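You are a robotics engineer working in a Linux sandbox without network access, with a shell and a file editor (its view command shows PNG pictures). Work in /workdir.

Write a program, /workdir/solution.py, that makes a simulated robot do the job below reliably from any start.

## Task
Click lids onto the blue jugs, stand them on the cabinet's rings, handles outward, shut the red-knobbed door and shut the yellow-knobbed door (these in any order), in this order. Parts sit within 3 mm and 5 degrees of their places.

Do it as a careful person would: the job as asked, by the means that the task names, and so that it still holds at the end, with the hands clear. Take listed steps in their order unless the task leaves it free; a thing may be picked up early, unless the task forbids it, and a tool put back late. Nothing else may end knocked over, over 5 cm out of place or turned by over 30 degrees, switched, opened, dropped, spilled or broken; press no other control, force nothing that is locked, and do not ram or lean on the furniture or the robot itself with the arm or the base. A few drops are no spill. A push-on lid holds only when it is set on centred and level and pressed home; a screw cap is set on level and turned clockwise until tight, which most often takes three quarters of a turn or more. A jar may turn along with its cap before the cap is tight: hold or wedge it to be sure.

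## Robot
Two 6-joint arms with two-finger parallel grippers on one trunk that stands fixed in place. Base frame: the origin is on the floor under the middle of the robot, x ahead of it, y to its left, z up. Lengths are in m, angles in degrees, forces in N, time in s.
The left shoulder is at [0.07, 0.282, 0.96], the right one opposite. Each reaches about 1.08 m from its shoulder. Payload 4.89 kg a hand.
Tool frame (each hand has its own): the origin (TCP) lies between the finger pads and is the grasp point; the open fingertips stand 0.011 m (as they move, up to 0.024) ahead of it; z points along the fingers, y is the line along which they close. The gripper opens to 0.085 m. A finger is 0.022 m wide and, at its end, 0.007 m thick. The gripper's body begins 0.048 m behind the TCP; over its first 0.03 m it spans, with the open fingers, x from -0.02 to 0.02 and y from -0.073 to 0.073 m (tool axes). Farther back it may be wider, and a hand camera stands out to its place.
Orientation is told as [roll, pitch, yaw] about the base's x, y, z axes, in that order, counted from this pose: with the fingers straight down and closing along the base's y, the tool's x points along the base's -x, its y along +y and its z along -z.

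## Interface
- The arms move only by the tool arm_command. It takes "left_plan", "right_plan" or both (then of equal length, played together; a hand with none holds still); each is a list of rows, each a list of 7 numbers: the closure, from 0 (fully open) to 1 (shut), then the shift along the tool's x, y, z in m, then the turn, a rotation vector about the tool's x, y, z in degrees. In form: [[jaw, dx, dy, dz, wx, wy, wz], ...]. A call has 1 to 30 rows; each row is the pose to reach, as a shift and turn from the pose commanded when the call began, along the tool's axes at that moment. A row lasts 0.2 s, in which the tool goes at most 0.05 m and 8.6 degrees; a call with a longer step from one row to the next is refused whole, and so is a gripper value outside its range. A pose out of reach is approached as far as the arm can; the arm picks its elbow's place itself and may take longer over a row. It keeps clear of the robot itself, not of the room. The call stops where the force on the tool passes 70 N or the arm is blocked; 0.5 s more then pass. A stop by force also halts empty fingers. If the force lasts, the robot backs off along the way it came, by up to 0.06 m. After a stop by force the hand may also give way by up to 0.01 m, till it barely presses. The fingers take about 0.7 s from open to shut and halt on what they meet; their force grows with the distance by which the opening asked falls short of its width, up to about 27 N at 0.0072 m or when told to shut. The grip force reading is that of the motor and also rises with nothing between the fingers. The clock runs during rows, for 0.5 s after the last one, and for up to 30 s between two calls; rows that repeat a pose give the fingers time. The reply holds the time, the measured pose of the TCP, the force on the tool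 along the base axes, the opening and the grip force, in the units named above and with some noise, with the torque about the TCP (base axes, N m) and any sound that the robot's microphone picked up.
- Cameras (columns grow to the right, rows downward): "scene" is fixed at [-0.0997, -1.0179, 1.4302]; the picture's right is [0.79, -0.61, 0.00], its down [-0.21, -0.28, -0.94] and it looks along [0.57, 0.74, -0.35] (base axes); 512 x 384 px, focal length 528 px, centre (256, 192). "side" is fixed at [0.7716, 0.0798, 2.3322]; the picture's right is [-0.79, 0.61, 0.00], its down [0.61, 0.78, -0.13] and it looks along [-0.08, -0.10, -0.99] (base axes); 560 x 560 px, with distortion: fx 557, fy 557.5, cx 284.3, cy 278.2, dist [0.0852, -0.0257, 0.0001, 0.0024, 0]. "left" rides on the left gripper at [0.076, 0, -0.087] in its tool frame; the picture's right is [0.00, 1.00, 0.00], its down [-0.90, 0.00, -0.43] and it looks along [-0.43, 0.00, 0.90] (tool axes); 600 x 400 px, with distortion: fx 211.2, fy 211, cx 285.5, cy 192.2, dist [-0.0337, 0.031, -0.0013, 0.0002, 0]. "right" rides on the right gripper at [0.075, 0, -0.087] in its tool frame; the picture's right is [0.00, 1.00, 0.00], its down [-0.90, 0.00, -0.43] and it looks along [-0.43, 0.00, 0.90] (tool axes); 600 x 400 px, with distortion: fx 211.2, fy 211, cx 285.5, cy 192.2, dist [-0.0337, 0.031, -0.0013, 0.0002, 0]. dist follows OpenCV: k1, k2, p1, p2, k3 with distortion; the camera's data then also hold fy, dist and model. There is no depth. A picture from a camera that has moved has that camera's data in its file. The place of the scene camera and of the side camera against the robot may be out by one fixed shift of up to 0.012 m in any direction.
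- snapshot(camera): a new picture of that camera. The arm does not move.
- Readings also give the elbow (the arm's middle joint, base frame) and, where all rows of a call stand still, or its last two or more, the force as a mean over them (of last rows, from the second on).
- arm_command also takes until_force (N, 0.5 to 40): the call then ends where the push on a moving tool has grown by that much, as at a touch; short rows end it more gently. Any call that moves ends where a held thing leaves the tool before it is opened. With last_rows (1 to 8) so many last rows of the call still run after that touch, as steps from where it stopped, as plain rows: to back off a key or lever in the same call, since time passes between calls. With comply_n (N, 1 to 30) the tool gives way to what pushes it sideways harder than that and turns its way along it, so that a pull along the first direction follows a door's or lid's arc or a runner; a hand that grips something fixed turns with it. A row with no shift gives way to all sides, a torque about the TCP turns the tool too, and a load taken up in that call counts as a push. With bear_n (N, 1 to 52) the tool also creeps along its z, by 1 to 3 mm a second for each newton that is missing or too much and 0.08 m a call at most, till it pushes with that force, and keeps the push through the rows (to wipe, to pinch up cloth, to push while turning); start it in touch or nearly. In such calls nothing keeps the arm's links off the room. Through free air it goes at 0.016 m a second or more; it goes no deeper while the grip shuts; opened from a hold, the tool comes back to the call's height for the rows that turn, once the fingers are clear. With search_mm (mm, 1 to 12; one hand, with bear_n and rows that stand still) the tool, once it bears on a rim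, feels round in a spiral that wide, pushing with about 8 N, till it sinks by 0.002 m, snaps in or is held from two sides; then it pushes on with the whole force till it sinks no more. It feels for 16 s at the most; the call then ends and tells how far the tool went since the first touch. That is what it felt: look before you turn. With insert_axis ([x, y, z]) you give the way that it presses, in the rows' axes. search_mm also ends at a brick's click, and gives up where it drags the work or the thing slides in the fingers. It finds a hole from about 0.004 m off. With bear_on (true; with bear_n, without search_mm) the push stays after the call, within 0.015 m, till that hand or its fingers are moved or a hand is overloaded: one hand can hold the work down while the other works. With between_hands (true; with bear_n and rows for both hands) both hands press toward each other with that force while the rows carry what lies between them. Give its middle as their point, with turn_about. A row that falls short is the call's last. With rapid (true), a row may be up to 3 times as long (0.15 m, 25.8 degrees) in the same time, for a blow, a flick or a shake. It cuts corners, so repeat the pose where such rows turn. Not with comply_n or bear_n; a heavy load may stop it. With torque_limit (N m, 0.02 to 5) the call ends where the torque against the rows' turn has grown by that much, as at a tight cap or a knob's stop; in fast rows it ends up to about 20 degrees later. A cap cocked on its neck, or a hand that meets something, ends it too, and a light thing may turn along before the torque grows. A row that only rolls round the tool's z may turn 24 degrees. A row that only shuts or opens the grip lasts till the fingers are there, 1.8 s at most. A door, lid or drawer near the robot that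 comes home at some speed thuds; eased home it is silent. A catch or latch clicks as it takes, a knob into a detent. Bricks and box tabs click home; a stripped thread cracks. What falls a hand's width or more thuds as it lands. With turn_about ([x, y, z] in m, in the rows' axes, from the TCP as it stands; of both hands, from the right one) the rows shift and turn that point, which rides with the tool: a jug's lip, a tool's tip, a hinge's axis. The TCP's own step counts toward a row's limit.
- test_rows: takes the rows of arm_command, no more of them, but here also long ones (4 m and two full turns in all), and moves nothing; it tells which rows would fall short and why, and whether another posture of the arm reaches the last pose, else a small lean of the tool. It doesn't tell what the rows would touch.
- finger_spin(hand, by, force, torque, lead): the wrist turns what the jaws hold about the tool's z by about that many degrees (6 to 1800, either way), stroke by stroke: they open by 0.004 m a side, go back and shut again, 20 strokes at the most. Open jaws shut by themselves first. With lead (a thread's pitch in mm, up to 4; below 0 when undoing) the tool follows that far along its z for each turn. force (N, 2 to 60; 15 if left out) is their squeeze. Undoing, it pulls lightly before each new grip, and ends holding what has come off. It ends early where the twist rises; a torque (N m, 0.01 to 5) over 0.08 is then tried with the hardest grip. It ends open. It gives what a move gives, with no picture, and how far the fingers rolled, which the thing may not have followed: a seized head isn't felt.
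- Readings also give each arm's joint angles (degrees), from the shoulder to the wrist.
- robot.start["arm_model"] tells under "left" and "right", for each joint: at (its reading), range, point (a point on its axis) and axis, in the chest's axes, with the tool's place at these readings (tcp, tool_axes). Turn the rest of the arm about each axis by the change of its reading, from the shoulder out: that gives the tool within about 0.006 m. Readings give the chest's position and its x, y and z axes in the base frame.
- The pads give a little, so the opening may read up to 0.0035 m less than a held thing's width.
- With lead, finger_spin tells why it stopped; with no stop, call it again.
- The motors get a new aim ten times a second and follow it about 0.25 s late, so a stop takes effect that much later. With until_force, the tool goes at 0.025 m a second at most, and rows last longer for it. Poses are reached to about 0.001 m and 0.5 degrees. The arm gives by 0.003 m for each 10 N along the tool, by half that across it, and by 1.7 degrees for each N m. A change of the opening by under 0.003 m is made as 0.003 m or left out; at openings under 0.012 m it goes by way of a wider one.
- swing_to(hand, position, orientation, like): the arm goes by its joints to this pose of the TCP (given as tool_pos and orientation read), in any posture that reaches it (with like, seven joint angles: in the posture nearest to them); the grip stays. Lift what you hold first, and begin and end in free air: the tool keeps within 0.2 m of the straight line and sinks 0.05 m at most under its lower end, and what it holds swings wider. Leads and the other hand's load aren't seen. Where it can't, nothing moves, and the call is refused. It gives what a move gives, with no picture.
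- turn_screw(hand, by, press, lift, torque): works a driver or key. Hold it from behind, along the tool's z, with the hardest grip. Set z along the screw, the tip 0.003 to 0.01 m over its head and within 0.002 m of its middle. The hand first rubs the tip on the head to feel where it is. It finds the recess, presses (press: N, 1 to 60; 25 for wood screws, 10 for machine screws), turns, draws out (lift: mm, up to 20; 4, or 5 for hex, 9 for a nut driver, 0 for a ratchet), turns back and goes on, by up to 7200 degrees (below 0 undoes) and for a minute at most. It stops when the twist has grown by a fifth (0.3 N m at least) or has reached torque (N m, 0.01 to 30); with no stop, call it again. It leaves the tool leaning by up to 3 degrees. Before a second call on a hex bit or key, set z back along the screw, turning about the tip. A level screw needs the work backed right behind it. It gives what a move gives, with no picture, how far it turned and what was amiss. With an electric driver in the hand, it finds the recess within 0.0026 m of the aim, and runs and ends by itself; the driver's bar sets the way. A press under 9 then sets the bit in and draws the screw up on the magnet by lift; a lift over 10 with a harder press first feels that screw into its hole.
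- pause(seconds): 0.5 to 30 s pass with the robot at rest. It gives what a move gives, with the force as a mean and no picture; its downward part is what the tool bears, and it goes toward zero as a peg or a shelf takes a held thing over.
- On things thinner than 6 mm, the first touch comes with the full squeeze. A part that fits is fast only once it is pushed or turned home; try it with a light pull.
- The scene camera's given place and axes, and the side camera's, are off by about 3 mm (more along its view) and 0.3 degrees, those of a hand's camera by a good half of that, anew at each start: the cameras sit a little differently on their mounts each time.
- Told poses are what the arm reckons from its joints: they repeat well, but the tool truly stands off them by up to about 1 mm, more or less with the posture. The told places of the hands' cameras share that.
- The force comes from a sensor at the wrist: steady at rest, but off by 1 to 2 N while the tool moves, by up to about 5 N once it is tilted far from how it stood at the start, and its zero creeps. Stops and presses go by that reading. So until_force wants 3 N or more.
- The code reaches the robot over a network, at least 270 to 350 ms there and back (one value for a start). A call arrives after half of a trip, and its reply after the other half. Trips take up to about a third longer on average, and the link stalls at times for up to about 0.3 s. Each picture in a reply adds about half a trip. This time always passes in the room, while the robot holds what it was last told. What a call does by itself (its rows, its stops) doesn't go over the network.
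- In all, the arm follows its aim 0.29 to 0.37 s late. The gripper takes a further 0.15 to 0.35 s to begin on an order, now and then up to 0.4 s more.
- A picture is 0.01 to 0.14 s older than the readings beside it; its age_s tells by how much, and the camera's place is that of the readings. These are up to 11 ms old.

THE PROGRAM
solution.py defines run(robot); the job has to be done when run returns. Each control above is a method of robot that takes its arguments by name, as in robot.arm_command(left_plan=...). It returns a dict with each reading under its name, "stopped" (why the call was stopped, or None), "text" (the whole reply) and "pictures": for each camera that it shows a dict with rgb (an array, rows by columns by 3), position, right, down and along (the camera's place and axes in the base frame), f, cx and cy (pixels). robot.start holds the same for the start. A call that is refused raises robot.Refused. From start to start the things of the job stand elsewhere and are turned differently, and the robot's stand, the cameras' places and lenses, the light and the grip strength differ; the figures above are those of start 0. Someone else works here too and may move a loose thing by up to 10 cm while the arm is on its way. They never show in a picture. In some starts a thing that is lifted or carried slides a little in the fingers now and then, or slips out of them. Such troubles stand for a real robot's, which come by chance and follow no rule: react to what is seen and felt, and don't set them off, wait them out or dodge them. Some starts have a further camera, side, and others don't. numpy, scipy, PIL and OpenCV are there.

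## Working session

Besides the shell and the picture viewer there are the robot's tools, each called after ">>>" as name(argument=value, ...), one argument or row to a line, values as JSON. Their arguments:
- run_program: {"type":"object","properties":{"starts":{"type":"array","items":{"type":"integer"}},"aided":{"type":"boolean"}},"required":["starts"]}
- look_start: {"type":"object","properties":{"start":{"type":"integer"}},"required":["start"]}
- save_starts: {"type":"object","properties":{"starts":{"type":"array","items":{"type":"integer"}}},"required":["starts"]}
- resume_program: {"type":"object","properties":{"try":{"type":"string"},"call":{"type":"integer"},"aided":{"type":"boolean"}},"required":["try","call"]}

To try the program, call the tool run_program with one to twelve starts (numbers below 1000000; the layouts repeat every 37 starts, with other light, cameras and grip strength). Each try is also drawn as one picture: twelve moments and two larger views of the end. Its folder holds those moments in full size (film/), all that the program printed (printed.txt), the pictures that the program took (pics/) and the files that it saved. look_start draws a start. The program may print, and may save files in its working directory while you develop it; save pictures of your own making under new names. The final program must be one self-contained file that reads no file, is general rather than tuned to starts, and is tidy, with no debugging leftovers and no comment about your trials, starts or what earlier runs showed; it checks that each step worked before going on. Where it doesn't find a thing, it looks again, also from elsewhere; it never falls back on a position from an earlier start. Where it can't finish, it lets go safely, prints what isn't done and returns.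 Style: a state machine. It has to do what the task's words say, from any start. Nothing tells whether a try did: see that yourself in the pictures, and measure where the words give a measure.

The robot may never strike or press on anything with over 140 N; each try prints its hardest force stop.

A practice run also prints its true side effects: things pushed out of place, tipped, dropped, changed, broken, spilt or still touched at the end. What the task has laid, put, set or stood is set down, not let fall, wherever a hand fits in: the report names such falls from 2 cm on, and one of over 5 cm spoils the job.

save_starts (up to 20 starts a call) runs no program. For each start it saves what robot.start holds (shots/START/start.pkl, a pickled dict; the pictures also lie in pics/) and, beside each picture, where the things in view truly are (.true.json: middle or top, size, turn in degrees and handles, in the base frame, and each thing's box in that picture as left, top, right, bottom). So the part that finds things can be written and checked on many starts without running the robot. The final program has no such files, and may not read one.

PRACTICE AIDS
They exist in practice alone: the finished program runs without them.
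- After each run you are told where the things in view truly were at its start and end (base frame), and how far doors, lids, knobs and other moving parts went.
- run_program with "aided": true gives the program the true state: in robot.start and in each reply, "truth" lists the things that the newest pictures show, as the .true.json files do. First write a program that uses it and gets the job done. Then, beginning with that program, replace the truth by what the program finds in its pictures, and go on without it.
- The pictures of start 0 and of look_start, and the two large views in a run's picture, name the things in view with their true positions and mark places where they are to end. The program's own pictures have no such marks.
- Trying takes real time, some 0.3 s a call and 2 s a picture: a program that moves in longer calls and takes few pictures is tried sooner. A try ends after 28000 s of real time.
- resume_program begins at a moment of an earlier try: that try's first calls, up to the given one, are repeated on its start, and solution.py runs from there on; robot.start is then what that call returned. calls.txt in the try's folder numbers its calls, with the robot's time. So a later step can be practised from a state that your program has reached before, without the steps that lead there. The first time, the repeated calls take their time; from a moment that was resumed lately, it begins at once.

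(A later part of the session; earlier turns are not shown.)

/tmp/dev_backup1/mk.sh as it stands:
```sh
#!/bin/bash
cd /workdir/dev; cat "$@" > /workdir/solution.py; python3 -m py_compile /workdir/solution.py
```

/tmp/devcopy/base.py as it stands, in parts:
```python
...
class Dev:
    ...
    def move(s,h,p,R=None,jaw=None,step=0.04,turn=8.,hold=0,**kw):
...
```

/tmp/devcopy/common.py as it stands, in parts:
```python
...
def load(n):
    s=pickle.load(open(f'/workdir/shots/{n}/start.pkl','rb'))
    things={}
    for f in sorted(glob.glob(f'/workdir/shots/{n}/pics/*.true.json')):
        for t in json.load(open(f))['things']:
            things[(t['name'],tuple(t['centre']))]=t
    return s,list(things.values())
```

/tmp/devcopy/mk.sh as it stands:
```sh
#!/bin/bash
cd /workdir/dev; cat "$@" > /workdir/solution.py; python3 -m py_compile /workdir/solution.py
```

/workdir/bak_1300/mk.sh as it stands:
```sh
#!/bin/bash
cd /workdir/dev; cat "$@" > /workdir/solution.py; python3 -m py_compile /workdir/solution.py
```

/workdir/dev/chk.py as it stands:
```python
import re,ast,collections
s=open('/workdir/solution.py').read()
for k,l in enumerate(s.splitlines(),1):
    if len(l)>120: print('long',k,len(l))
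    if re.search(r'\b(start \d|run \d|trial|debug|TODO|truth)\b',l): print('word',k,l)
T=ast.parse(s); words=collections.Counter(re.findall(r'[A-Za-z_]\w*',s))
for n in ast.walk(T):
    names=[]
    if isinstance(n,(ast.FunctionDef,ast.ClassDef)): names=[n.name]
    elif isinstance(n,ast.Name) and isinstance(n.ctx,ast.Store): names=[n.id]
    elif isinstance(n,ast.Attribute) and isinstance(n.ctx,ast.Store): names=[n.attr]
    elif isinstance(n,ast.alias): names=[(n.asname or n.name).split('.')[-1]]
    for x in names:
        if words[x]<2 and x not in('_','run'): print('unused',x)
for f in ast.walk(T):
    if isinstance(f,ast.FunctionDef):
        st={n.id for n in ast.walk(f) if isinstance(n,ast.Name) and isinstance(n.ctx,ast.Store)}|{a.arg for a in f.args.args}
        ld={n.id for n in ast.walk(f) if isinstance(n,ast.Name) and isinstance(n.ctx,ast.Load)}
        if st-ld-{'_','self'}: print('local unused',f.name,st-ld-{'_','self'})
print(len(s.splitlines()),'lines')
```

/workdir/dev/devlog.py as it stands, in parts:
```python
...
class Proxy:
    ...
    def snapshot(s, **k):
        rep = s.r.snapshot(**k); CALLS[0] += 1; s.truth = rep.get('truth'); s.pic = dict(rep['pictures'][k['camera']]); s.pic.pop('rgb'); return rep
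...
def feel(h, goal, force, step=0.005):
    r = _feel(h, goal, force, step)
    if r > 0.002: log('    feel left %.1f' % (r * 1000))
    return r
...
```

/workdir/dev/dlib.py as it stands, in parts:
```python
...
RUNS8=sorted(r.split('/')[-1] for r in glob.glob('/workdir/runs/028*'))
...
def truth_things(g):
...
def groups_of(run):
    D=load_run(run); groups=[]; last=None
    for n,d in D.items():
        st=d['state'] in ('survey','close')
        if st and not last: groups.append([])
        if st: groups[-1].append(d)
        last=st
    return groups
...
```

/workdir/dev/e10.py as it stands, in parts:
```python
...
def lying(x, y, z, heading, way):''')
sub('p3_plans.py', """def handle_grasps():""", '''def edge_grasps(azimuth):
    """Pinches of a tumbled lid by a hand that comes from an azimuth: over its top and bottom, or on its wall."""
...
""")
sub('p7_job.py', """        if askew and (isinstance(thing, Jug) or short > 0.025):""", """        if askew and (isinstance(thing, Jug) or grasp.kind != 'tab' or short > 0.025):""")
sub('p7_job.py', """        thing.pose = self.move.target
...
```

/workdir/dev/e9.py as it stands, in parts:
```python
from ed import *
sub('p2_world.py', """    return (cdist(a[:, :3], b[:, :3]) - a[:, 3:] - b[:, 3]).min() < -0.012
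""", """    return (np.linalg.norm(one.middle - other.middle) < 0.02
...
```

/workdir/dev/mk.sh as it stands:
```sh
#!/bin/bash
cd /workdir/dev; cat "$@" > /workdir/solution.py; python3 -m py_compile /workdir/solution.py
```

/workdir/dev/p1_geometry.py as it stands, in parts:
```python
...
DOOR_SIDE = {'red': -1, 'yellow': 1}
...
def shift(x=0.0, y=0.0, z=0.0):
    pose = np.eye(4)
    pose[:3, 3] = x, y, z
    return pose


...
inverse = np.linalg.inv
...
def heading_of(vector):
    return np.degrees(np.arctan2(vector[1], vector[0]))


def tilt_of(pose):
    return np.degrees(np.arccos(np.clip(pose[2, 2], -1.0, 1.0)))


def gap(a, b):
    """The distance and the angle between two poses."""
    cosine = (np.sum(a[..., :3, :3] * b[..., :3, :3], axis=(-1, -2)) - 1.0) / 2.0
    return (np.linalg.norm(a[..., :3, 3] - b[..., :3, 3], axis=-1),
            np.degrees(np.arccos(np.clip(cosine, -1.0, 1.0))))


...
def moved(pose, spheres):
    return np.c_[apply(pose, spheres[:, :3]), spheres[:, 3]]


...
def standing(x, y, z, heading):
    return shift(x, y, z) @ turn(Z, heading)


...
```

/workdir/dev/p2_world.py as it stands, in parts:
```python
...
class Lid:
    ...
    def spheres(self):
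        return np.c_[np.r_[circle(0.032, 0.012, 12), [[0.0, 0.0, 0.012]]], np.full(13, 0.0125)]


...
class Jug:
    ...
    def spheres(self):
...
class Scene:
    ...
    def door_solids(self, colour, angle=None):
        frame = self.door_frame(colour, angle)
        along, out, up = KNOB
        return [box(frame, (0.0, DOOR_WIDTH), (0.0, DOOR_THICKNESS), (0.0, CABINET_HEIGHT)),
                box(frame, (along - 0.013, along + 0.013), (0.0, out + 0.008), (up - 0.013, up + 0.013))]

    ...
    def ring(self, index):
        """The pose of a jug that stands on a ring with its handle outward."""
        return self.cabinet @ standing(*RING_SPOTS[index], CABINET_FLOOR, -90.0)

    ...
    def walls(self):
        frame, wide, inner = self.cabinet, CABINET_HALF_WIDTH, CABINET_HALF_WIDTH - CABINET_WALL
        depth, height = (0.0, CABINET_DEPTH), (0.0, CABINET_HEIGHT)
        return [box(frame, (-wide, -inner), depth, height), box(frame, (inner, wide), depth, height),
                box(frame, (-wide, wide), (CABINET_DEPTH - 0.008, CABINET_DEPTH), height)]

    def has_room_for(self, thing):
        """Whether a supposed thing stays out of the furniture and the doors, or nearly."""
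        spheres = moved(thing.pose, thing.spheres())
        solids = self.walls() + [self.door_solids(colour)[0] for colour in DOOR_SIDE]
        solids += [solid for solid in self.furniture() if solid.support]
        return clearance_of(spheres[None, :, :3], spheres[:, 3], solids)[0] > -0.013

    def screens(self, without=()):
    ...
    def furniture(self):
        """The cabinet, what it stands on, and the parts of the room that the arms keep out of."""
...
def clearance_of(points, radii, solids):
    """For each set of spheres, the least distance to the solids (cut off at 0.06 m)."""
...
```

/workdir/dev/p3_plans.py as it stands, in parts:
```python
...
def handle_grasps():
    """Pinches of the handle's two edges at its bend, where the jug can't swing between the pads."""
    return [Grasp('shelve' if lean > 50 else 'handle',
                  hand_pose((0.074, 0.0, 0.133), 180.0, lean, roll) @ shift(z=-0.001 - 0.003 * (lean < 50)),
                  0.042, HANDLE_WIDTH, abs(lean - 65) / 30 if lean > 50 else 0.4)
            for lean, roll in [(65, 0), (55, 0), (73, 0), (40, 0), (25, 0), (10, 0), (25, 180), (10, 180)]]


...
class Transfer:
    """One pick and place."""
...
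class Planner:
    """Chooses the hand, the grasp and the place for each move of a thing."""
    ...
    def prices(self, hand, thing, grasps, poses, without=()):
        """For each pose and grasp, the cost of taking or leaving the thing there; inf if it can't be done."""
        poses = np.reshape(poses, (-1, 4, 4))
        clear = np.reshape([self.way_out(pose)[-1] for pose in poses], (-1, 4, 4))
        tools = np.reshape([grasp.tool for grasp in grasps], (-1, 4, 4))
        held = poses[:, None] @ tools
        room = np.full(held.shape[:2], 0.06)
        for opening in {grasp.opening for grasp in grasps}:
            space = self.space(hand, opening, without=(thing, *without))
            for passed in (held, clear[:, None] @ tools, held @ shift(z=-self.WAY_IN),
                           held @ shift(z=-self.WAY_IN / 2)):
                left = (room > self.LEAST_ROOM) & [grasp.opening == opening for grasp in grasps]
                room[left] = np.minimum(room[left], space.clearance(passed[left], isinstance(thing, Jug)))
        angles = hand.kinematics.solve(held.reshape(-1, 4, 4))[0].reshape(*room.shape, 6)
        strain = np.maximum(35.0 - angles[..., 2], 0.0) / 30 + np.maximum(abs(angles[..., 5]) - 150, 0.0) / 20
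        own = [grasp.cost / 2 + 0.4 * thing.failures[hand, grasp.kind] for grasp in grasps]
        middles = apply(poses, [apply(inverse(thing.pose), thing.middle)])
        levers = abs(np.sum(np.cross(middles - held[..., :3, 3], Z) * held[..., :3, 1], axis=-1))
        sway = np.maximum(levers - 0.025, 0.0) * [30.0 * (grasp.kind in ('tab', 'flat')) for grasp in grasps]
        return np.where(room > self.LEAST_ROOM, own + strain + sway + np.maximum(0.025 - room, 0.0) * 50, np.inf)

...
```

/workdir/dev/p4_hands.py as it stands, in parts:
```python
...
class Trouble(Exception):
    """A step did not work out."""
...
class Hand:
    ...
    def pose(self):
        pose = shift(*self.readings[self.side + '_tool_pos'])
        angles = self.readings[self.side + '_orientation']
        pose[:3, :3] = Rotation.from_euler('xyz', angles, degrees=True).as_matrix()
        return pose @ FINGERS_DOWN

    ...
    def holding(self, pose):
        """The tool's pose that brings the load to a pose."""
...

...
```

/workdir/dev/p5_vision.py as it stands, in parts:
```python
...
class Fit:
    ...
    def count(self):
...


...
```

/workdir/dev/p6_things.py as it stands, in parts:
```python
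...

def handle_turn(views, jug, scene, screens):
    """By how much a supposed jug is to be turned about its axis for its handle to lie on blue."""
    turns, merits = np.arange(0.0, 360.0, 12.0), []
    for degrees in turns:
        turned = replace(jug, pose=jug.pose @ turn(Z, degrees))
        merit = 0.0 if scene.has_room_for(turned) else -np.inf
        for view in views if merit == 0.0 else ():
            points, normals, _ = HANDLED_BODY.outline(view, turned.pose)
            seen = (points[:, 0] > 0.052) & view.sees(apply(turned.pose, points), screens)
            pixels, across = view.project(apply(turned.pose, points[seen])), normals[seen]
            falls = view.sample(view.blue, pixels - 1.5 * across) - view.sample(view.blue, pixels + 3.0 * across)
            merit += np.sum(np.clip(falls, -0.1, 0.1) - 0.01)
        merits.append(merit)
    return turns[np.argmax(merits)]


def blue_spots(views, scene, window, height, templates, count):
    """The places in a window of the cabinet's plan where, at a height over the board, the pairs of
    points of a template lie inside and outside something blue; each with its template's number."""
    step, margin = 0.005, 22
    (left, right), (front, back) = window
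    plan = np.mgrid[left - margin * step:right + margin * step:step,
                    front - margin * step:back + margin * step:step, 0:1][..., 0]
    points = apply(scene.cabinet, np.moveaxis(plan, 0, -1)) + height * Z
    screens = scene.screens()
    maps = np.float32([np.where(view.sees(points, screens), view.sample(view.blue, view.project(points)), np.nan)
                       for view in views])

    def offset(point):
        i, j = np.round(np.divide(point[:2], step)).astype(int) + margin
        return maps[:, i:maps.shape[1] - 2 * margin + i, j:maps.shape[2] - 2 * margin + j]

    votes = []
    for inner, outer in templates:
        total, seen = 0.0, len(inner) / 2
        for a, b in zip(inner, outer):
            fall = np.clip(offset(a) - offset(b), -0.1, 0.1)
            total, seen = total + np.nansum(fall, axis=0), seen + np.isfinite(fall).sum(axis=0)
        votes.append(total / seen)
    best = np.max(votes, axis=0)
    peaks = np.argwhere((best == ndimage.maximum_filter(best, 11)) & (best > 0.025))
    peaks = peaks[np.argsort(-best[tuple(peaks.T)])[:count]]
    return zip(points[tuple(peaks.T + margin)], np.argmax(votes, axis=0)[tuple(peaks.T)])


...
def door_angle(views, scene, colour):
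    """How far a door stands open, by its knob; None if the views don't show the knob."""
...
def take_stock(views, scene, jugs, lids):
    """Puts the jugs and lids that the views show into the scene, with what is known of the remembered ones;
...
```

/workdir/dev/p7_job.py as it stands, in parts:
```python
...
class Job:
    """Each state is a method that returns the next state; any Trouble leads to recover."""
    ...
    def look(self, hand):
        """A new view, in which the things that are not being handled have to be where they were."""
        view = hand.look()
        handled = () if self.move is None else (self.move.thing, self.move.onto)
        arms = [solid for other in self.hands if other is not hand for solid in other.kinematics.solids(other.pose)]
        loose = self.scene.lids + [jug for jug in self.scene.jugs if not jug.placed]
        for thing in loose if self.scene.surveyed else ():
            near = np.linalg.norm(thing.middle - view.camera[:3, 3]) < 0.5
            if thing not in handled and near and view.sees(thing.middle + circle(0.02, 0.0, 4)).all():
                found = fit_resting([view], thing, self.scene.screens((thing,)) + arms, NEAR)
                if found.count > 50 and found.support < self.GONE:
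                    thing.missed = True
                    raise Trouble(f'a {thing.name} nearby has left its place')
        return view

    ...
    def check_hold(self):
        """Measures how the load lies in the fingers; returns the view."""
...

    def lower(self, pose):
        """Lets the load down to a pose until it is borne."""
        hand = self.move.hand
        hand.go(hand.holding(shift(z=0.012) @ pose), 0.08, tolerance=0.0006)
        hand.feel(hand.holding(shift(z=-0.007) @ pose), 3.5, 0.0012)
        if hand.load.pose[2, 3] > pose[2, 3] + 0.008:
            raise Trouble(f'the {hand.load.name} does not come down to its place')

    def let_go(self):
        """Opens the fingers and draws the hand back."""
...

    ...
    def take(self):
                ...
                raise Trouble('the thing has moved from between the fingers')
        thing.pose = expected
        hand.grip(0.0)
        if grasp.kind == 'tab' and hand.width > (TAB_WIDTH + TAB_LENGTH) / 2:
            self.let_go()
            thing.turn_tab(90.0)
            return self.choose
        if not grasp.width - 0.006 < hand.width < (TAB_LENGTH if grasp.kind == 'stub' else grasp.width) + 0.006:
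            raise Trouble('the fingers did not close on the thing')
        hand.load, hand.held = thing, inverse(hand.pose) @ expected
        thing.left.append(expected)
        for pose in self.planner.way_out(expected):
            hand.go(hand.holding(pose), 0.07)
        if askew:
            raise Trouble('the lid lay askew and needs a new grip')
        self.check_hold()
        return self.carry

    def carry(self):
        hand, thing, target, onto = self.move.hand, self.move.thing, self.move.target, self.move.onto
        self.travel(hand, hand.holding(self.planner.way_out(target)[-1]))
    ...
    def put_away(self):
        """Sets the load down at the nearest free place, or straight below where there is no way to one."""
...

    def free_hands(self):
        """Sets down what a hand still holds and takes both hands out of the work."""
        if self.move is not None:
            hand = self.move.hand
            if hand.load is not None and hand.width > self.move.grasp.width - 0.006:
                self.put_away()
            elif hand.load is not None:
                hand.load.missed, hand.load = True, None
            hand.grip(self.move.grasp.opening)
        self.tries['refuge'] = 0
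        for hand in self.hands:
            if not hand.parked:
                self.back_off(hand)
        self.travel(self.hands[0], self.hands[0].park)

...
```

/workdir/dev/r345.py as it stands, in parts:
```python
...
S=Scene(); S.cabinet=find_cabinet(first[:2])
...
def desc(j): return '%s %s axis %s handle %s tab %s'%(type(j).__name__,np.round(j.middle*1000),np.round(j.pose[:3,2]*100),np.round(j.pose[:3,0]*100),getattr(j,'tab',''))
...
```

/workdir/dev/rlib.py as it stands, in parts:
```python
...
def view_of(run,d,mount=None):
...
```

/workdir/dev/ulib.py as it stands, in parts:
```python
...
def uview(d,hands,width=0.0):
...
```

```bash
cd /workdir/dev; grep -l "028" *.py; for f in $(grep -l "028" *.py | head -3); do echo "== $f"; cat $f | head -50; done; grep -n "def top_under" -A10 /workdir/solution.py; grep -n "LIFT\b\|LIFT =\|WAY_IN =" /workdir/solution.py | head -8; sed -n 850,1032p /workdir/solution.py
```

```text
dlib.py
p6_things.py
q33.py
== dlib.py
from rlib import *
def truth_lid(t):
    c = np.array(t['centre'])
    if t['tilt'] < 1: return Lid(standing(*c[:2], c[2] - 0.023, t['yaw'] + 90))
    up = unit(np.array(t['handles'][0]) - c); h=heading_of(up); P=turn(Z,h)@turn(Y,t['tilt'])
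    return Lid(shift(*c)@P@shift(z=-0.023))
def episodes(run):
    """after each drop: (views, truth lids, scene)"""
    D=load_run(run); groups=[]; last=None
    for n,d in D.items():
        st=d['state'] in ('survey','close')
        if st and not last: groups.append([])
        if st: groups[-1].append(d)
        last=st
    for g in groups[1:]:
        T=[]
        for d in g:
            for t in d['truth']:
                if t['name']=='blue lid' and t['centre'][2]>0.6 and all(np.linalg.norm(np.subtract(t['centre'],u['centre']))>0.01 for u in T): T.append(t)
        yield g,T
RUNS=['031_start39']+sorted(r.split('/')[-1] for r in glob.glob('/workdir/runs/027*'))
RUNS8=sorted(r.split('/')[-1] for r in glob.glob('/workdir/runs/028*'))
def merged(g,name):
    T=[]
    for d in g[::-1]:
        for t in d['truth']:
            if t['name']==name and t['centre'][2]>0.6 and all(np.linalg.norm(np.subtract(t['centre'],u['centre']))>0.012 for u in T): T.append(t)
    return T
def truth_things(g):
    L=merged(g,'blue lid'); jugs=[]
    for t in merged(g,'small blue jug'):
        c=np.array(t['centre']); h=np.array(t['handles'][0])
        l=next((l for l in L if abs(np.linalg.norm(l['centre']-c)-0.0795)<0.003 and abs(l['tilt']-t['tilt'])<2),None)
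        if l is None: jugs.append(Jug(truth_jug(t))); continue
        L.remove(l); A=np.array([[0.0178,0,0.0735],[0.0805,0,0.093],[0,0,0.151]]); B=np.array([c,h,l['centre']])
        R=Rotation.align_vectors(B-B.mean(0),A-A.mean(0))[0].as_matrix(); P=np.eye(4); P[:3,:3]=R; P[:3,3]=B.mean(0)-R@A.mean(0)
        if t['tilt']<1: P=standing(*P[:3,3],heading_of(P[:3,0]))
        jugs.append(Jug(P,0.0,True))
    return jugs,[truth_lid(l) for l in L]
def groups_of(run):
    D=load_run(run); groups=[]; last=None
    for n,d in D.items():
        st=d['state'] in ('survey','close')
        if st and not last: groups.append([])
        if st: groups[-1].append(d)
        last=st
    return groups
def true_doors(g): return {c:[t['now'] for d in g for t in d['truth'] if t['name']==c+'-knobbed door'][-1] for c in DOOR_SIDE}
== p6_things.py


# --------------------------------------------------------------------------- finding jugs and lids


def lathe(*profile):
    return np.concatenate([circle(radius, height) for radius, height in profile])


def mouth(radius, height):
    """A circle drawn out to a spout opposite the handle."""
    points = circle(1.0, 0.0, 72)
    off_spout = np.degrees(np.arccos(-points[:, 0]))
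    return points * (radius + 0.0045 * np.maximum(1.0 - off_spout / 30.0, 0.0) ** 1.5)[:, None] + height * Z


def jug_parts():
    along = unit(np.gradient(HANDLE[:, :2], axis=0))
    corners = [(out * a, side * b) for a, b in ((0.5, 0.3), (0.225, 0.5)) for out in (1, -1) for side in (1, -1)]
    sections = [[(r + out * thick * up, side * wide, h - out * thick * ahead) for out, side in corners]
                for (r, h, thick, wide), (ahead, up) in zip(HANDLE, along)]
    return [lathe((JUG_FOOT_RADIUS, 0.0), (0.0366, 0.004), (0.0429, 0.12)),
            np.r_[lathe((0.0429, 0.118), (0.0443, 0.121)), mouth(JUG_RIM_RADIUS, JUG_HEIGHT)],
            *(np.array(a + b) for a, b in zip(sections, sections[1:]))]


LID_SHAPE = Shape([lathe((LID_PLUG_RADIUS, 0.0), (LID_PLUG_RADIUS, 0.0205)),
                   lathe((LID_RADIUS, 0.0205), (LID_RADIUS, LID_FLANGE), (0.02, 0.03))], layered=True)
TUMBLED_LID_SHAPE = Shape(LID_SHAPE.parts + [lathe((0.011, 0.03), (0.011, LID_HEIGHT))])
BODY = Shape(jug_parts()[:2], haze=0.5)
HANDLED_BODY = Shape(jug_parts())
OPEN_JUG_SHAPE = Shape(jug_parts(), [mouth(0.0444, JUG_HEIGHT - 0.0008)], haze=0.5)
LIDDED_JUG_SHAPE = Shape(jug_parts() + [LID_SHAPE.parts[1] + LID_SEAT * Z], haze=0.5)
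DEEP_BLUE = 0.28  # a lid is bluer than this, a jug paler
SURE, LIKELY = 0.55, 0.4  # merits of a sighting


def shape_of(thing):
    if isinstance(thing, Lid):
        return LID_SHAPE if thing.upright else TUMBLED_LID_SHAPE
    return LIDDED_JUG_SHAPE if thing.lidded else OPEN_JUG_SHAPE


def fit_resting(views, thing, screens, reaches=WIDE, spread=0.008):
    """Fits the pose of a thing that stands or lies about where it is thought to."""
    if tilt_of(thing.pose) > 1.0 or not thing.upright:
        middle = shift(*thing.middle)
        centred = inverse(middle) @ thing.pose
        return fit(views, shape_of(thing),
                   lambda values, _: middle @ nudge(values[:6]) @ centred @ nudge([0, 0, 0, 0, 0, values[6]]),
== q33.py
from dlib import *
import re
for run in sorted(glob.glob('/workdir/runs/028*')):
    L=open(run+'/log.txt').read().splitlines(); D=load_run(run.split('/')[-1]); C=list(D.values())[-1]['cabinet']
    for i,l in enumerate(L):
        if 'FORCED' in l:
            ap=[x for x in L[:i] if x.startswith('APPROACH')][-1].split(None,4)[-1]
            j=next((k for k in range(i+1,len(L)) if L[k].startswith('APPROACH')),len(L)); ks=[k for k in range(i,j) if 'stock' in L[k]]
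            new=[re.sub(r'\s+',' ',x) for x in L[ks[-1]+1:j] if re.match(r'\s+(Jug|Lid)',x) and 'kept' not in x] if ks else 'no stock'
            print(run[-2:],ap[:-5],'| at',l[15:],'|',len(ks),[re.sub(r'-?\d+\.\d{5,}','',x)[:125] for x in new],[x for x in L[i:j] if 'TROUBLE' in x])
342:    def top_under(self, points, radius=0.0):
343-        """The height of what a thing with a foot of that radius stands on at each point."""
344-        x, y, _ = np.moveaxis(self.local(points), -1, 0)
345-        on_board = (abs(x) < BOARD_X + radius) & (BOARD_Y[0] - radius < y) & (y < BOARD_Y[1] + radius)
346-        return self.cabinet[2, 3] + self.inside(points) * CABINET_FLOOR - ~on_board * BOARD_THICKNESS
347-
348-    def edge_toll(self, points):
349-        """What it costs to carry a thing through each point: much near and beyond the table's edge."""
350-        _, y, z = np.moveaxis(self.local(points), -1, 0)
351-        return 8.0 * special.expit((TABLE_EDGE + 0.25 * z - y) / 0.025)
352-
765:    WAY_IN = 0.06
766:    LIFT = 0.03
767:    SEAT_LIFT = 0.045
768:    SHELF_LIFT = 0.02
786:            return [shift(z=self.SEAT_LIFT) @ pose]
788:            return [shift(z=self.LIFT) @ pose]
789:        raised = shift(z=self.SHELF_LIFT) @ pose
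2237:        self.travel(hand, over_seat(Planner.SEAT_LIFT))
        for hand in self.hands if len(poses) else ():
            grasps = choice or grasps_of(thing)
            taking = self.prices(hand, thing, grasps, thing.pose)[0]
            grasps = [grasp for grasp, price in zip(grasps, taking) if price < np.inf]
            total = self.prices(hand, thing, grasps, poses) + taking[taking < np.inf]
            total += (rest + 1.0 + 2.0 * distance + angle / 600)[:, None]
            moves += [Transfer(hand, thing, grasps[k], poses[i], total[i, k])
                      for i, k in zip(*np.nonzero(total < np.inf))]
        return moves

    def onward_costs(self, jug, poses, goals, rest, grasps):
        """For each pose, what it costs to take the jug from there to the best of the goals."""
        goals, rest = goals[np.isfinite(rest)], rest[np.isfinite(rest)]
        costs = np.full(len(poses), np.inf)
        ways = 1.0 + 2.0 * gap(poses[:, None], goals[None])[0] + rest
        for hand in self.hands if len(goals) else ():
            taking = self.prices(hand, jug, grasps, poses)
            for k in np.flatnonzero(np.isfinite(taking).any(axis=0)):
                leaving = self.prices(hand, jug, grasps[k:k + 1], goals)[:, 0]
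                costs = np.minimum(costs, taking[:, k] + (ways + leaving).min(axis=1))
        return costs

    def overhang(self, move):
        """How much nearer to the table's edge than it has to the load comes on its way; None if there is no way."""
        hand, thing, grasp = move.hand, move.thing, move.grasp
        loaded = self.space(hand, grasp.width, moved(inverse(grasp.tool), thing.spheres()), (thing,))
        start, end = (self.way_out(pose)[-1] @ grasp.tool for pose in (thing.pose, move.target))
        way = loaded.route(start, end, self.scene.edge_toll)
        if way is None or self.space(hand, grasp.opening).route(
                hand.park, thing.pose @ grasp.tool @ shift(z=-self.WAY_IN)) is None:
            return None
        middle = apply(inverse(thing.pose @ grasp.tool), thing.middle)
        depths = [self.scene.local(apply(pose, middle))[1] for pose in [start, *way]]
        return min(depths[0], depths[-1], TABLE_EDGE + 0.06) - min(depths)

    def best(self, moves, sequel=None):
        """The cheapest move that can be routed, over the table if possible, and after which the sequel is true."""
        misses, second_best = Counter(), None
        for move in sorted(moves, key=lambda move: move.cost):
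            grasp, target = (move.hand, move.thing, move.grasp), move.target.tobytes()
            if misses[grasp] >= 2 or misses[target] or sum(misses.values()) >= 20:
                continue
            overhang = self.overhang(move)
            if overhang is None or (overhang > 0.01 and second_best):
                misses[grasp] += 1 if overhang is None else 2
                continue
            before, move.thing.pose = move.thing.pose, move.target
            leads_on = sequel is None or sequel()
            move.thing.pose = before
            if not leads_on:
                misses[target] += 2
            elif overhang > 0.01:
                misses[grasp], second_best = 2, move
            else:
                return move
        return second_best

    def lid_transfers(self, jug, place):
        """The transfers of a loose lid onto a jug whose foot is at that place."""
        seats = np.array([standing(*place + LID_SEAT * Z, heading) for heading in range(-180, 180, 20)])
        moves, grasps = [], tab_grasps()
        for hand in self.hands:
            seating = self.prices(hand, Lid(np.eye(4)), grasps, seats, (jug,))
            for lid in (lid for lid in self.scene.lids if lid.upright and np.isfinite(seating).any()):
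                distance, angle = gap(seats, lid.pose)
                total = (seating + self.prices(hand, lid, grasps, lid.pose)[0]
                         + (2.0 * distance + angle / 600 + jug.failures[hand, 'seat'])[:, None])
                moves += [Transfer(hand, lid, grasps[k], seats[i], total[i, k], jug)
                          for i, k in zip(*np.nonzero(total < np.inf))]
        return moves

    def lid_move(self, jugs):
        """A lid's transfer onto one of the jugs, chosen so that the other lids suit the other jugs."""
        lids, worst = self.scene.lids, 5.0
        moves = [move for jug in jugs if self.scene.steady(jug) for move in self.lid_transfers(jug, jug.pose[:3, 3])]
        pairs = {(jug, lid): min([m.cost for m in moves if m.onto is jug and m.thing is lid] + [worst])
                 for jug in jugs for lid in lids}
        for move in moves:
            others = [jug for jug in jugs if jug is not move.onto]
            move.cost = 1.1 * move.cost + min(
                sum(pairs[pair] for pair in zip(others, order))
                for order in itertools.permutations(lid for lid in lids if lid is not move.thing))
        return self.best(moves)

    def standing_moves(self, jug):
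        """Tries for the first transfer toward standing a jug where one of the lids can go on it."""
        poses, costs = self.spots(jug)
        places, place_of = np.unique(poses[:, :3, 3].round(4), axis=0, return_inverse=True)
        seating = [min([move.cost for move in self.lid_transfers(jug, place)] + [np.inf]) for place in places]
        rest = costs + np.array(seating)[place_of.ravel()] / 2
        yield self.best(self.transfers(jug, poses, rest), lambda: self.best(self.lid_transfers(jug, jug.pose[:3, 3])))
        yield from self.detours(jug, poses, costs, rest)

    def shelving_moves(self, jug):
        """Tries for the first transfer toward standing a jug on one of the free rings."""
        rings = self.scene.free_rings(jug)
        goals = np.reshape([self.scene.ring(index) for index in rings], (-1, 4, 4))
        goal_costs = np.array([0.5 * (index == 1) for index in rings])

        def direct():
            return self.best([move for move in self.transfers(jug, goals, goal_costs) if move.grasp.kind == 'shelve'])

        move = direct()
        if move is not None:
            yield move
        poses, costs = self.spots(jug)
        shelving = [grasp for grasp in handle_grasps() if grasp.kind == 'shelve']
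        rest = costs + self.onward_costs(jug, poses, goals, goal_costs, shelving)
        yield self.best(self.transfers(jug, poses, rest), direct)
        yield from self.detours(jug, poses, costs, rest)

    def detours(self, jug, poses, costs, rest):
        """Tries for a transfer after which a jug can go on to the poses: standing elsewhere, or lying otherwise."""
        if not np.isfinite(rest).any() or len(jug.left) > self.MOST_TRANSFERS:
            return
        tops = tab_grasps(jug.seat()) if jug.lidded else rim_grasps()[::5]
        onward = self.onward_costs(jug, poses, poses, rest, handle_grasps() + tops)
        yield self.best(self.transfers(jug, poses, costs + onward))
        if not jug.upright:
            beds, bed_costs = self.spots(jug, upright=False)
            onward = self.onward_costs(jug, beds, poses, costs, [g for g in grasps_of(jug) if g.tool[2, 2] < 0.1])
            yield self.best(self.transfers(jug, beds, bed_costs + onward))

    def tipping_transfers(self, lid):
        """The transfers that leave a lid leaning so little that it settles level, or else upside down with room."""
        spots, costs = self.spots(lid)
        poses = np.concatenate([spots @ tipped(tilt) for tilt in self.TIPPING_COSTS])
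        costs = np.concatenate([costs + cost for cost in self.TIPPING_COSTS.values()])
        return [move for azimuth in range(0, 360, 30)
                for move in self.transfers(lid, poses @ turn(Z, -azimuth), costs, edge_grasps(azimuth))
                if move.grasp.kind != 'wall' or tilt_of(move.target) > 90.0]

    def hemmed_in(self, lid):
        """Whether neither hand has room to take a lid by the sides of its tab."""
        return all(np.isinf(self.prices(hand, lid, tab_grasps(), lid.pose)).all() for hand in self.hands)

    def moves_aside(self, thing):
        """The transfers of a thing to the free places; to lie or lean there if it can't be stood up."""
        moves = self.transfers(thing, *self.spots(thing))
        if isinstance(thing, Lid):
            return moves if moves and thing.upright else moves + self.tipping_transfers(thing)
        return moves if moves or thing.upright else self.transfers(thing, *self.spots(thing, upright=False))

    def freeing_moves(self, thing, neighbours):
        """Tries for a transfer that frees a hemmed-in thing: of a neighbour, or of itself once a door is swung."""
        scene = self.scene
        for other in neighbours:
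            if np.linalg.norm(other.middle - thing.middle) < 0.25:
                yield self.best(self.moves_aside(other), lambda: self.best(self.moves_aside(thing)))
        colour = next(colour for colour, side in DOOR_SIDE.items() if side * scene.local(thing.middle)[0] >= 0.0)
        for goal in (85.0, 65.0, 45.0, DOOR_STOP - 2.0):
            before, angle = scene.doors[colour], scene.free_swing(colour, goal)
            scene.doors[colour] = angle
            move = self.best(self.moves_aside(thing))
            scene.doors[colour] = before
            if move is not None and self.door_sweeps(colour, angle):
                yield replace(move, door=(colour, angle))

    def clearing_move(self):
        """A transfer that frees a hemmed-in thing, else one that takes a loose thing to a roomier place."""
        things = self.scene.lids + [jug for jug in self.scene.jugs if not jug.placed]
        moves = list(filter(None, (self.best(self.moves_aside(thing)) for thing in things)))
        free = [move.thing for move in moves]
        freeing = (move for thing in things if thing not in free for move in self.freeing_moves(thing, free))
        return next(filter(None, freeing), None) or min(
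            moves, key=lambda move: move.cost + len(move.thing.left), default=None)

    def next_move(self):
        """The next transfer of the job, lids first and detours last; None if there is none that can be done."""
        scene = self.scene
        loose = sorted((jug for jug in scene.jugs if not jug.placed),
                       key=lambda jug: (not jug.upright, not scene.inside(jug.middle), abs(scene.local(jug.middle)[0])))
        bare = [jug for jug in loose if not jug.lidded]
        if bare and scene.lids:
            tumbled = [lid for lid in scene.lids if not lid.upright]
            tries = [(self.best(self.moves_aside(lid)) for lid in tumbled), map(self.lid_move, [bare]),
                     *map(self.standing_moves, bare),
                     (self.best(self.moves_aside(lid), lambda: not self.hemmed_in(lid))
                      for lid in scene.lids if lid.upright and self.hemmed_in(lid))]
        else:
            tries = [self.shelving_moves(jug) for jug in loose if jug.clicked]
        return next(filter(None, (next(moves, None) for _ in range(3) for moves in tries)), None)
```

```bash
cd /workdir/dev; cat rlib.py | head -40; python3 - <<'E'
f='p6_things.py'; s=open(f).read()
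old="""        merit = 0.0 if scene.has_room_for(turned) else -np.inf
        for view in views if merit == 0.0 else ():
"""
new="""        merit = 0.0 if scene.has_room_for(turned) else -4.0
        for view in views:
"""
assert s.count(old)==1; open(f,'w').write(s.replace(old,new))
E
cat > r345d.py <<'E'
from r345 import *
for lo,hi in ((705,750),(705,790),(1045,1090),(1045,1120),(1170,1245)):
    sv=[uview(d,H) for d in P if lo<d['t']<hi]
    for c in DOOR_SIDE: S.doors[c]=door_angle(sv,S,c) or 112
    M=take_stock(sv,S,[],[]); print(len(sv),S.doors)
    for t,m in M.items():
        if isinstance(t,Jug) and not t.upright:
            sph=moved(t.pose,t.spheres()); print('  %.2f'%m,desc(t),'door room',clearance_of(sph[None,:,:3],sph[:,3],[S.door_solids('yellow')[0]])*1000)
E
python3 r345d.py
```

```text
from vlib import *
import glob
class RH:
    def __init__(s,side): s.side=side
def load_run(run):
    D=pickle.load(open(f'/workdir/runs/{run}/dump.pkl','rb'))
    F=sorted([f for f in glob.glob(f'/workdir/runs/{run}/pics/*.png') if '/000_' not in f],key=lambda f:int(f.split('/')[-1].split('_')[0]))
    if len(F)==len(D)+4: F=F[4:]
    if len(F)!=len(D): print('pics',len(F),'records',len(D))
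    for d,f in zip(D,F): d['file']=f; assert d['side'] in f
    return {d['n']:d for d in D}
def rgb_of(run,d):
    return cv2.imread(d['file'])[...,::-1].copy()
def view_of(run,d,mount=None):
    h=RH(d['side']); h.pose=d['tool']; h.width=d['width']; h.mount=d['mount'] if mount is None else mount
    p=dict(d['pic']); p['rgb']=rgb_of(run,d); v=View(p,h); v.rgb=p['rgb']; v.truth=d['truth']; v.d=d; v.n=d['n']; return v
def scene_of(d):
    S=Scene(d['cabinet'],dict(d['doors'])); thing=None
    for t in d['things']:
        o=Lid(t['pose'],t.get('upright',True)) if t['kind']=='Lid' else Jug(t['pose'],t['tab'],t['clicked'])
        (S.lids if t['kind']=='Lid' else S.jugs).append(o)
        if t['id']==d['thing']: thing=o
    return S,thing
8 {'red': 110.39496410454854, 'yellow': 117.69128363690102}
  0.87 Jug [ 702. -279.  764.] axis [83. 55.  9.] handle [ 54. -74. -39.] tab None door room [-11.4]
10 {'red': 110.39496410454854, 'yellow': 117.69128363690102}
  0.81 Jug [ 702. -279.  763.] axis [83. 56.  9.] handle [ 54. -74. -39.] tab None door room [-11.7]
8 {'red': 110.47915051467992, 'yellow': 117.83484042714163}
  0.87 Jug [ 702. -279.  763.] axis [83. 56.  9.] handle [ 54. -74. -39.] tab None door room [-11.2]
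10 {'red': 110.47915051467992, 'yellow': 117.83484042714163}
  0.82 Jug [ 702. -279.  762.] axis [83. 56.  9.] handle [ 54. -74. -39.] tab None door room [-11.4]
10 {'red': 110.49046756122756, 'yellow': 118.0135966434647}
  0.82 Jug [ 702. -279.  762.] axis [83. 56.  9.] handle [ 54. -74. -39.] tab None door room [-10.9]
```

```bash
cd /workdir/dev; python3 - <<'E'
def sub(f,old,new):
    s=open(f).read(); assert s.count(old)==1,(f,old); open(f,'w').write(s.replace(old,new))
sub('p2_world.py','''        solids = self.walls() + [self.door_solids(colour)[0] for colour in DOOR_SIDE]
        solids += [solid for solid in self.furniture() if solid.support]
        return clearance_of(spheres[None, :, :3], spheres[:, 3], solids)[0] > -0.013
''','''        fixed = self.walls() + [solid for solid in self.furniture() if solid.support]
        doors = [self.door_solids(colour)[0] for colour in DOOR_SIDE]
        return all(clearance_of(spheres[None, :, :3], spheres[:, 3], solids)[0] > -leeway
                   for solids, leeway in ((fixed, 0.013), (doors, 0.016)))
''')
sub('p3_plans.py','0.4 * thing.failures[hand, grasp.kind] for','0.4 * thing.failures[hand, grasp.kind] ** 1.6 for')
sub('p7_job.py','''            raise Trouble('the fingers did not close on the thing')
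''','''            thing.missed = True
            raise Trouble('the fingers did not close on the thing')
''')
sub('p7_job.py','''        self.check_hold()
        return self.carry
''','''        self.check_hold()
        if self.trails_foot():
            raise Trouble('the jug has swung in the fingers and needs a new grip')
        return self.carry
''')
sub('p7_job.py','''    def lower(self, pose):
''','''    def trails_foot(self):
        """Whether the load is a jug that has swung as it was lifted from its stand, and still hangs over that."""
        hand, jug = self.move.hand, self.move.thing
        lifted = shift(z=Planner.LIFT) @ jug.left[-1] @ self.move.grasp.tool
        return (isinstance(jug, Jug) and gap(hand.aim, lifted)[0] < 0.005
                and tilt_of(jug.left[-1]) < 3.0 and 12.0 < tilt_of(jug.pose) < 35.0)

    def lower(self, pose):
''')
sub('p7_job.py','''    def free_hands(self):
''','''    def stand_back(self):
        """Rolls a swung jug upright on the edge of its foot, and slides it back to where it stood."""
        hand, jug = self.move.hand, self.move.thing
        stood = jug.left[-1]
        tool = stood @ self.move.grasp.tool
        tool[:3, 3] = hand.holding(stood)[:3, 3]
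        dragged = (jug.pose - stood)[:2, 3]
        hand.feel(shift(*dragged) @ tool, 15.0, 0.003)
        hand.feel(tool, 8.0, 0.003)
        jug.pose = shift(*(hand.pose - tool)[:2, 3]) @ stood
        self.let_go()

    def free_hands(self):
''')
sub('p7_job.py','''                self.put_away()
''','''                self.stand_back() if self.trails_foot() else self.put_away()
''')
E
grep -n "^def shift" -A6 p1_geometry.py; grep -n "missed" p*.py
cat > ev28.py <<'E'
import sys
from dlib import *
if sys.argv[1]=='old':
    src=open('/workdir/bak_1910/p6_things.py').read(); exec(src[src.index('def handle_turn'):src.index('def blue_spots')],take_stock.__globals__)
    def hr(self,thing):
        spheres = moved(thing.pose, thing.spheres())
        solids = self.walls() + [self.door_solids(colour)[0] for colour in DOOR_SIDE]+[solid for solid in self.furniture() if solid.support]
        return clearance_of(spheres[None, :, :3], spheres[:, 3], solids)[0] > -0.013
    Scene.has_room_for=hr
for run in RUNS8:
    for i,g in enumerate(groups_of(run)):
        V=[view_of(run,d,g[-1]['mount'] if d['side']==g[-1]['side'] else [e for e in g if e['side']==d['side']][-1]['mount']) for d in g][:14]
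        S=Scene(g[-1]['cabinet'],dict(g[-1]['doors'])); J,L=truth_things(g)
        if all(j.upright for j in J) and i: continue
        take_stock(V,S,[],[]); out=[]
        for j in J:
            m=min(S.jugs,key=lambda u:np.linalg.norm(u.middle-j.middle),default=None)
            d=1000*np.linalg.norm(m.middle-j.middle) if m else 999; a=gap(m.pose,j.pose)[1] if m else 999
            out.append(('up' if j.upright else 'LY')+(' ok' if d<8 and a<10 else ' BAD(%d,%d)'%(d,a)))
        print(run[-2:],i,len(V),len(S.jugs),out,flush=True)
E
(timeout 560 python3 ev28.py old > /tmp/ev_old.txt 2>&1 &); timeout 560 python3 ev28.py new > /tmp/ev_new.txt 2>&1; sleep 5; wc -l /tmp/ev_*.txt; grep -c BAD /tmp/ev_*.txt; diff /tmp/ev_old.txt /tmp/ev_new.txt; grep BAD /tmp/ev_new.txt; tail -3 /tmp/ev_new.txt
```

```text
70:def shift(x=0.0, y=0.0, z=0.0):
71-    pose = np.eye(4)
72-    pose[:3, 3] = x, y, z
73-    return pose
74-
75-
76-def turn(axis, degrees):
p2_world.py:42:    missed: bool = False  # it may well not be at its pose any more
p2_world.py:69:    missed: bool = False
p3_plans.py:397:        for strayed in (other for other in self.scene.jugs + self.scene.lids if other.missed and other is not thing):
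p6_things.py:300:    for thing in (thing for thing in remembered if not thing.missed):
p7_job.py:66:                    thing.missed = True
p7_job.py:89:            thing.pose, thing.missed = before, True
p7_job.py:294:            thing.missed = True
p7_job.py:324:            thing.missed = self.move.grasp.kind != 'tab'
p7_job.py:325:        if thing.missed:
p7_job.py:465:        hand.load.missed = refuge is None
p7_job.py:487:                hand.load.missed, hand.load = True, None
  24 /tmp/ev_new.txt
  26 /tmp/ev_old.txt
  50 total
/tmp/ev_new.txt:1
/tmp/ev_old.txt:2
25,26d24
< 64 0 14 3 ['up ok', 'up ok', 'up ok']
< 64 1 12 3 ['LY BAD(12,1)', 'LY ok', 'up ok', 'LY BAD(16,1)']
57 0 14 3 ['up BAD(9,2)', 'up BAD(8,0)', 'up BAD(9,1)']
63 0 14 3 ['up ok', 'up ok', 'up ok']
63 1 14 3 ['up ok', 'up ok', 'LY ok']
63 2 10 3 ['LY ok', 'up ok', 'LY ok']
```

```bash
cd /workdir/dev; python3 - <<'E'
def sub(f,old,new):
    s=open(f).read(); assert s.count(old)==1,(f,old); open(f,'w').write(s.replace(old,new))
sub('p7_job.py','''            if hand.load is not None and hand.width > self.move.grasp.width - 0.006:
                self.stand_back() if self.trails_foot() else self.put_away()
            elif hand.load is not None:
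                hand.load.missed, hand.load = True, None
''','''            if hand.load is not None and hand.width <= self.move.grasp.width - 0.006:
                hand.load.missed, hand.load = True, None
            elif hand.load is not None and self.trails_foot():
                self.stand_back()
            elif hand.load is not None:
                self.put_away()
''')
from r345 import *
open('/tmp/c345.py','w').write('\nCAB=np.array(%r)\nMOUNTS=%r\n'%(S.cabinet.tolist(),[H[k].mount.tolist() for k in('left','right')]))
E
cat > shim345.py <<'E'

def run(robot):
    robot.start['pictures'] = {c: robot.snapshot(camera=c)['pictures'][c] for c in ('left', 'right')}
    J = Job(robot); S = J.scene
    S.cabinet = CAB; S.doors = {c: 112.0 for c in DOOR_SIDE}; J.calibrated = S.surveyed = True
    for h, m in zip(J.hands, MOUNTS): h.mount = np.array(m); h.opening = 0.0
    hand = J.hands[1]; grasp = handle_grasps()[0]
    stood = shift(z=-Planner.LIFT) @ hand.pose @ inverse(grasp.tool)
    print('stood', stood.round(4), tilt_of(stood))
    stood = standing(*stood[:2, 3], S.cabinet[2, 3] + 0.0, heading_of(stood[:3, 0])) if 0 else stood
    jug = Jug(shift(z=Planner.LIFT) @ stood, 0.0, True); jug.left.append(stood)
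    S.jugs = [jug, Jug(standing(0.483, 0.285, 0.7225, 119), -15.0, True), Jug(standing(0.886, -0.362, 0.7225, -141), 63.0, True)]
    hand.load, hand.held = jug, inverse(grasp.tool)
    J.move = Transfer(hand, jug, grasp, S.ring(0), 0.0)
    def truth(tag):
        r = robot.snapshot(camera='right'); robot.snapshot(camera='scene')
        for t in r['truth']:
            if t['name'] == 'small blue jug' and abs(t['centre'][1] + 0.09) < 0.15: print(tag, t['centre'], t['yaw'], t['tilt'], hand.pose[:3, 3].round(4), hand.force, hand.width)
    feel = hand.feel
    def felt(*a):
        left = feel(*a); print('feel left', round(left, 4)); truth('felt'); return left
    truth('start')
    try: J.check_hold()
    except Trouble as t: print(t)
    print('tilt', tilt_of(jug.pose), J.trails_foot(), (jug.pose - stood)[:3, 3])
    hand.feel = felt
    J.stand_back(); truth('end'); print(jug.pose[:3, 3])
E
./mk.sh p[1-7]_*.py /tmp/c345.py shim345.py; grep -n "^class Transfer" -A10 p3_plans.py
```

```text
102:class Transfer:
103-    """One pick and place."""
104-    hand: object
105-    thing: object
106-    grasp: Grasp
107-    target: np.ndarray
108-    cost: float
109-    onto: Jug = None  # the jug that a lid goes onto
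110-    door: tuple = None  # a door that has to make way first, and the angle for it
111-
112-
```

>>> resume_program(
  try="039_start345",
  call=271,
  aided=true,
)

```text
start 345: the program ran to its end; ended at 696 s after 15 calls; force stops 0; side effects: none; picture: runs/041_start345/film.png
truly, at the start (base frame, m): small blue jug middle [0.475, 0.304, 0.796], turned -150.0 degrees; small blue jug middle [0.396, 0.147, 0.796], turned 72.0 degrees; small blue jug middle [0.874, -0.375, 0.796], turned -51.0 degrees; blue lid middle [0.552, 0.004, 0.745], turned 13.0 degrees; blue lid middle [0.627, -0.101, 0.745], turned -35.0 degrees; blue lid middle [0.716, -0.189, 0.745], turned 5.0 degrees; red-knobbed door middle [0.491, 0.08, 0.851], turned to 112.0 degrees (shut 0.0, open 120.0); yellow-knobbed door middle [0.808, -0.237, 0.851], turned to 112.0 degrees (shut 0.0, open 120.0); jug cabinet middle [0.765, 0.037, 0.849], turned -45.0 degrees; pine board middle [0.704, -0.025, 0.722], turned -45.0 degrees; bottle cap middle [0.983, 0.219, 0.918], turned -45.0 degrees; plastic cup middle [0.764, 0.382, 0.76], turned -55.0 degrees
truly, at the end (base frame, m): small blue jug middle [0.475, 0.302, 0.796], turned -150.0 degrees; small blue jug middle [0.631, -0.082, 0.796], turned -74.0 degrees; small blue jug middle [0.873, -0.374, 0.796], turned -51.0 degrees; blue lid middle [0.484, 0.286, 0.873], turned 10.0 degrees; blue lid middle [0.648, -0.077, 0.873], turned 166.0 degrees; blue lid middle [0.887, -0.363, 0.873], turned 10.0 degrees; red-knobbed door middle [0.491, 0.08, 0.851], turned to 112.0 degrees (shut 0.0, open 120.0); yellow-knobbed door middle [0.808, -0.237, 0.851], turned to 112.0 degrees (shut 0.0, open 120.0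); pine board middle [0.704, -0.025, 0.722], turned -45.0 degrees; jug cabinet middle [0.765, 0.037, 0.849], turned -45.0 degrees; teal gift box front wall middle [0.613, -0.116, 0.453], turned to 0.0 degrees (shut 90.0, open 0.0); teal gift box left front ear middle [0.517, -0.018, 0.453], turned to 0.0 degrees (shut 90.0, open 0.0)
truly, parts that move: red-knobbed door turns from 0 (shut) to 120 (open) degrees: 112 at the start, 112 to 112 on the way, 112 at the end; yellow-knobbed door turns from 0 (shut) to 120 (open) degrees: 112 at the start, 112 to 112 on the way, 112 at the end; left glass door turns from 0 (shut) to 95 (open) degrees: 0 at the start, 0 to 0 on the way, 0 at the end; teal gift box right front ear turns from 90 (shut) to 0 (open) degrees: 0 at the start, 0 to 0 on the way, 0 at the end; teal gift box right outer wall turns from 90 (shut) to 0 (open) degrees: 0 at the start, 0 to 0 on the way, 0 at the end; teal gift box right wall top turns from 90 (shut) to 0 (open) degrees: 0 at the start, 0 to 0 on the way, 0 at the end; teal gift box right inner wall turns from 90 (shut) to 0 (open) degrees: 0 at the start, 0 to 0 on the way, 0 at the end; teal gift box front wall turns from 90 (shut) to 0 (open) degrees: 0 at the start, 0 to 0 on the way, 0 at the end
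stood [[-0.9615  0.275   0.0012  0.6505]
 [-0.275  -0.9614 -0.0111 -0.0752]
 [-0.0019 -0.011   0.9999  0.7265]
 [ 0.      0.      0.      1.    ]] 0.6405783390532944
start [0.61, -0.088, 0.811] -74.0 18 [ 0.5786 -0.0973  0.8898] [ 0.5 -2.6  1.1] 0.0235
the jug has shifted in the fingers and needs a new grip
tilt 18.401083877291587 True [-0.04445972 -0.0135823   0.01047484]
feel left 0.0029
felt [0.589, -0.094, 0.796] -73.0 3 [ 0.5334 -0.1111  0.8652] [-0.8 -2.4  9.8] 0.0235
feel left 0.0039
felt [0.63, -0.083, 0.795] -74.0 0 [ 0.5777 -0.098   0.8662] [-2.5 -3.4 12.1] 0.0235
end [0.631, -0.082, 0.796] -74.0 0 [ 0.5267 -0.1124  0.8873] [ 0.  -1.9  1.4] 0.0423
[ 0.6499619  -0.0753561   0.72652625]
```

```bash
cd /workdir/dev; ./mk.sh p[1-7]_*.py; python3 chk.py; python3 -m py_compile /workdir/solution.py; diff /workdir/bak_1910/solution.py /workdir/solution.py; mkdir -p /workdir/bak_1945; cp p[1-7]_*.py /workdir/solution.py /workdir/bak_1945/; pgrep -fa ev28
```

```text
2437 lines
377,379c377,380
<         solids = self.walls() + [self.door_solids(colour)[0] for colour in DOOR_SIDE]
<         solids += [solid for solid in self.furniture() if solid.support]
<         return clearance_of(spheres[None, :, :3], spheres[:, 3], solids)[0] > -0.013
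---
>         fixed = self.walls() + [solid for solid in self.furniture() if solid.support]
>         doors = [self.door_solids(colour)[0] for colour in DOOR_SIDE]
>         return all(clearance_of(spheres[None, :, :3], spheres[:, 3], solids)[0] > -leeway
>                    for solids, leeway in ((fixed, 0.013), (doors, 0.016)))
807c808
<         own = [grasp.cost / 2 + 0.4 * thing.failures[hand, grasp.kind] for grasp in grasps]
---
>         own = [grasp.cost / 2 + 0.4 * thing.failures[hand, grasp.kind] ** 1.6 for grasp in grasps]
1610,1611c1611,1612
<         merit = 0.0 if scene.has_room_for(turned) else -np.inf
<         for view in views if merit == 0.0 else ():
---
>         merit = 0.0 if scene.has_room_for(turned) else -4.0
>         for view in views:
2023a2025,2031
>     def trails_foot(self):
>         """Whether the load is a jug that has swung as it was lifted from its stand, and still hangs over that."""
>         hand, jug = self.move.hand, self.move.thing
>         lifted = shift(z=Planner.LIFT) @ jug.left[-1] @ self.move.grasp.tool
>         return (isinstance(jug, Jug) and gap(hand.aim, lifted)[0] < 0.005
>                 and tilt_of(jug.left[-1]) < 3.0 and 12.0 < tilt_of(jug.pose) < 35.0)
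> 
2191a2200
>             thing.missed = True
2199a2209,2210
>         if self.trails_foot():
>             raise Trouble('the jug has swung in the fingers and needs a new grip')
2362a2374,2385
>     def stand_back(self):
>         """Rolls a swung jug upright on the edge of its foot, and slides it back to where it stood."""
>         hand, jug = self.move.hand, self.move.thing
>         stood = jug.left[-1]
>         tool = stood @ self.move.grasp.tool
>         tool[:3, 3] = hand.holding(stood)[:3, 3]
>         dragged = (jug.pose - stood)[:2, 3]
>         hand.feel(shift(*dragged) @ tool, 15.0, 0.003)
>         hand.feel(tool, 8.0, 0.003)
>         jug.pose = shift(*(hand.pose - tool)[:2, 3]) @ stood
>         self.let_go()
> 
2367,2369c2390
<             if hand.load is not None and hand.width > self.move.grasp.width - 0.006:
<                 self.put_away()
<             elif hand.load is not None:
---
>             if hand.load is not None and hand.width <= self.move.grasp.width - 0.006:
2370a2392,2395
>             elif hand.load is not None and self.trails_foot():
>                 self.stand_back()
>             elif hand.load is not None:
>                 self.put_away()
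```

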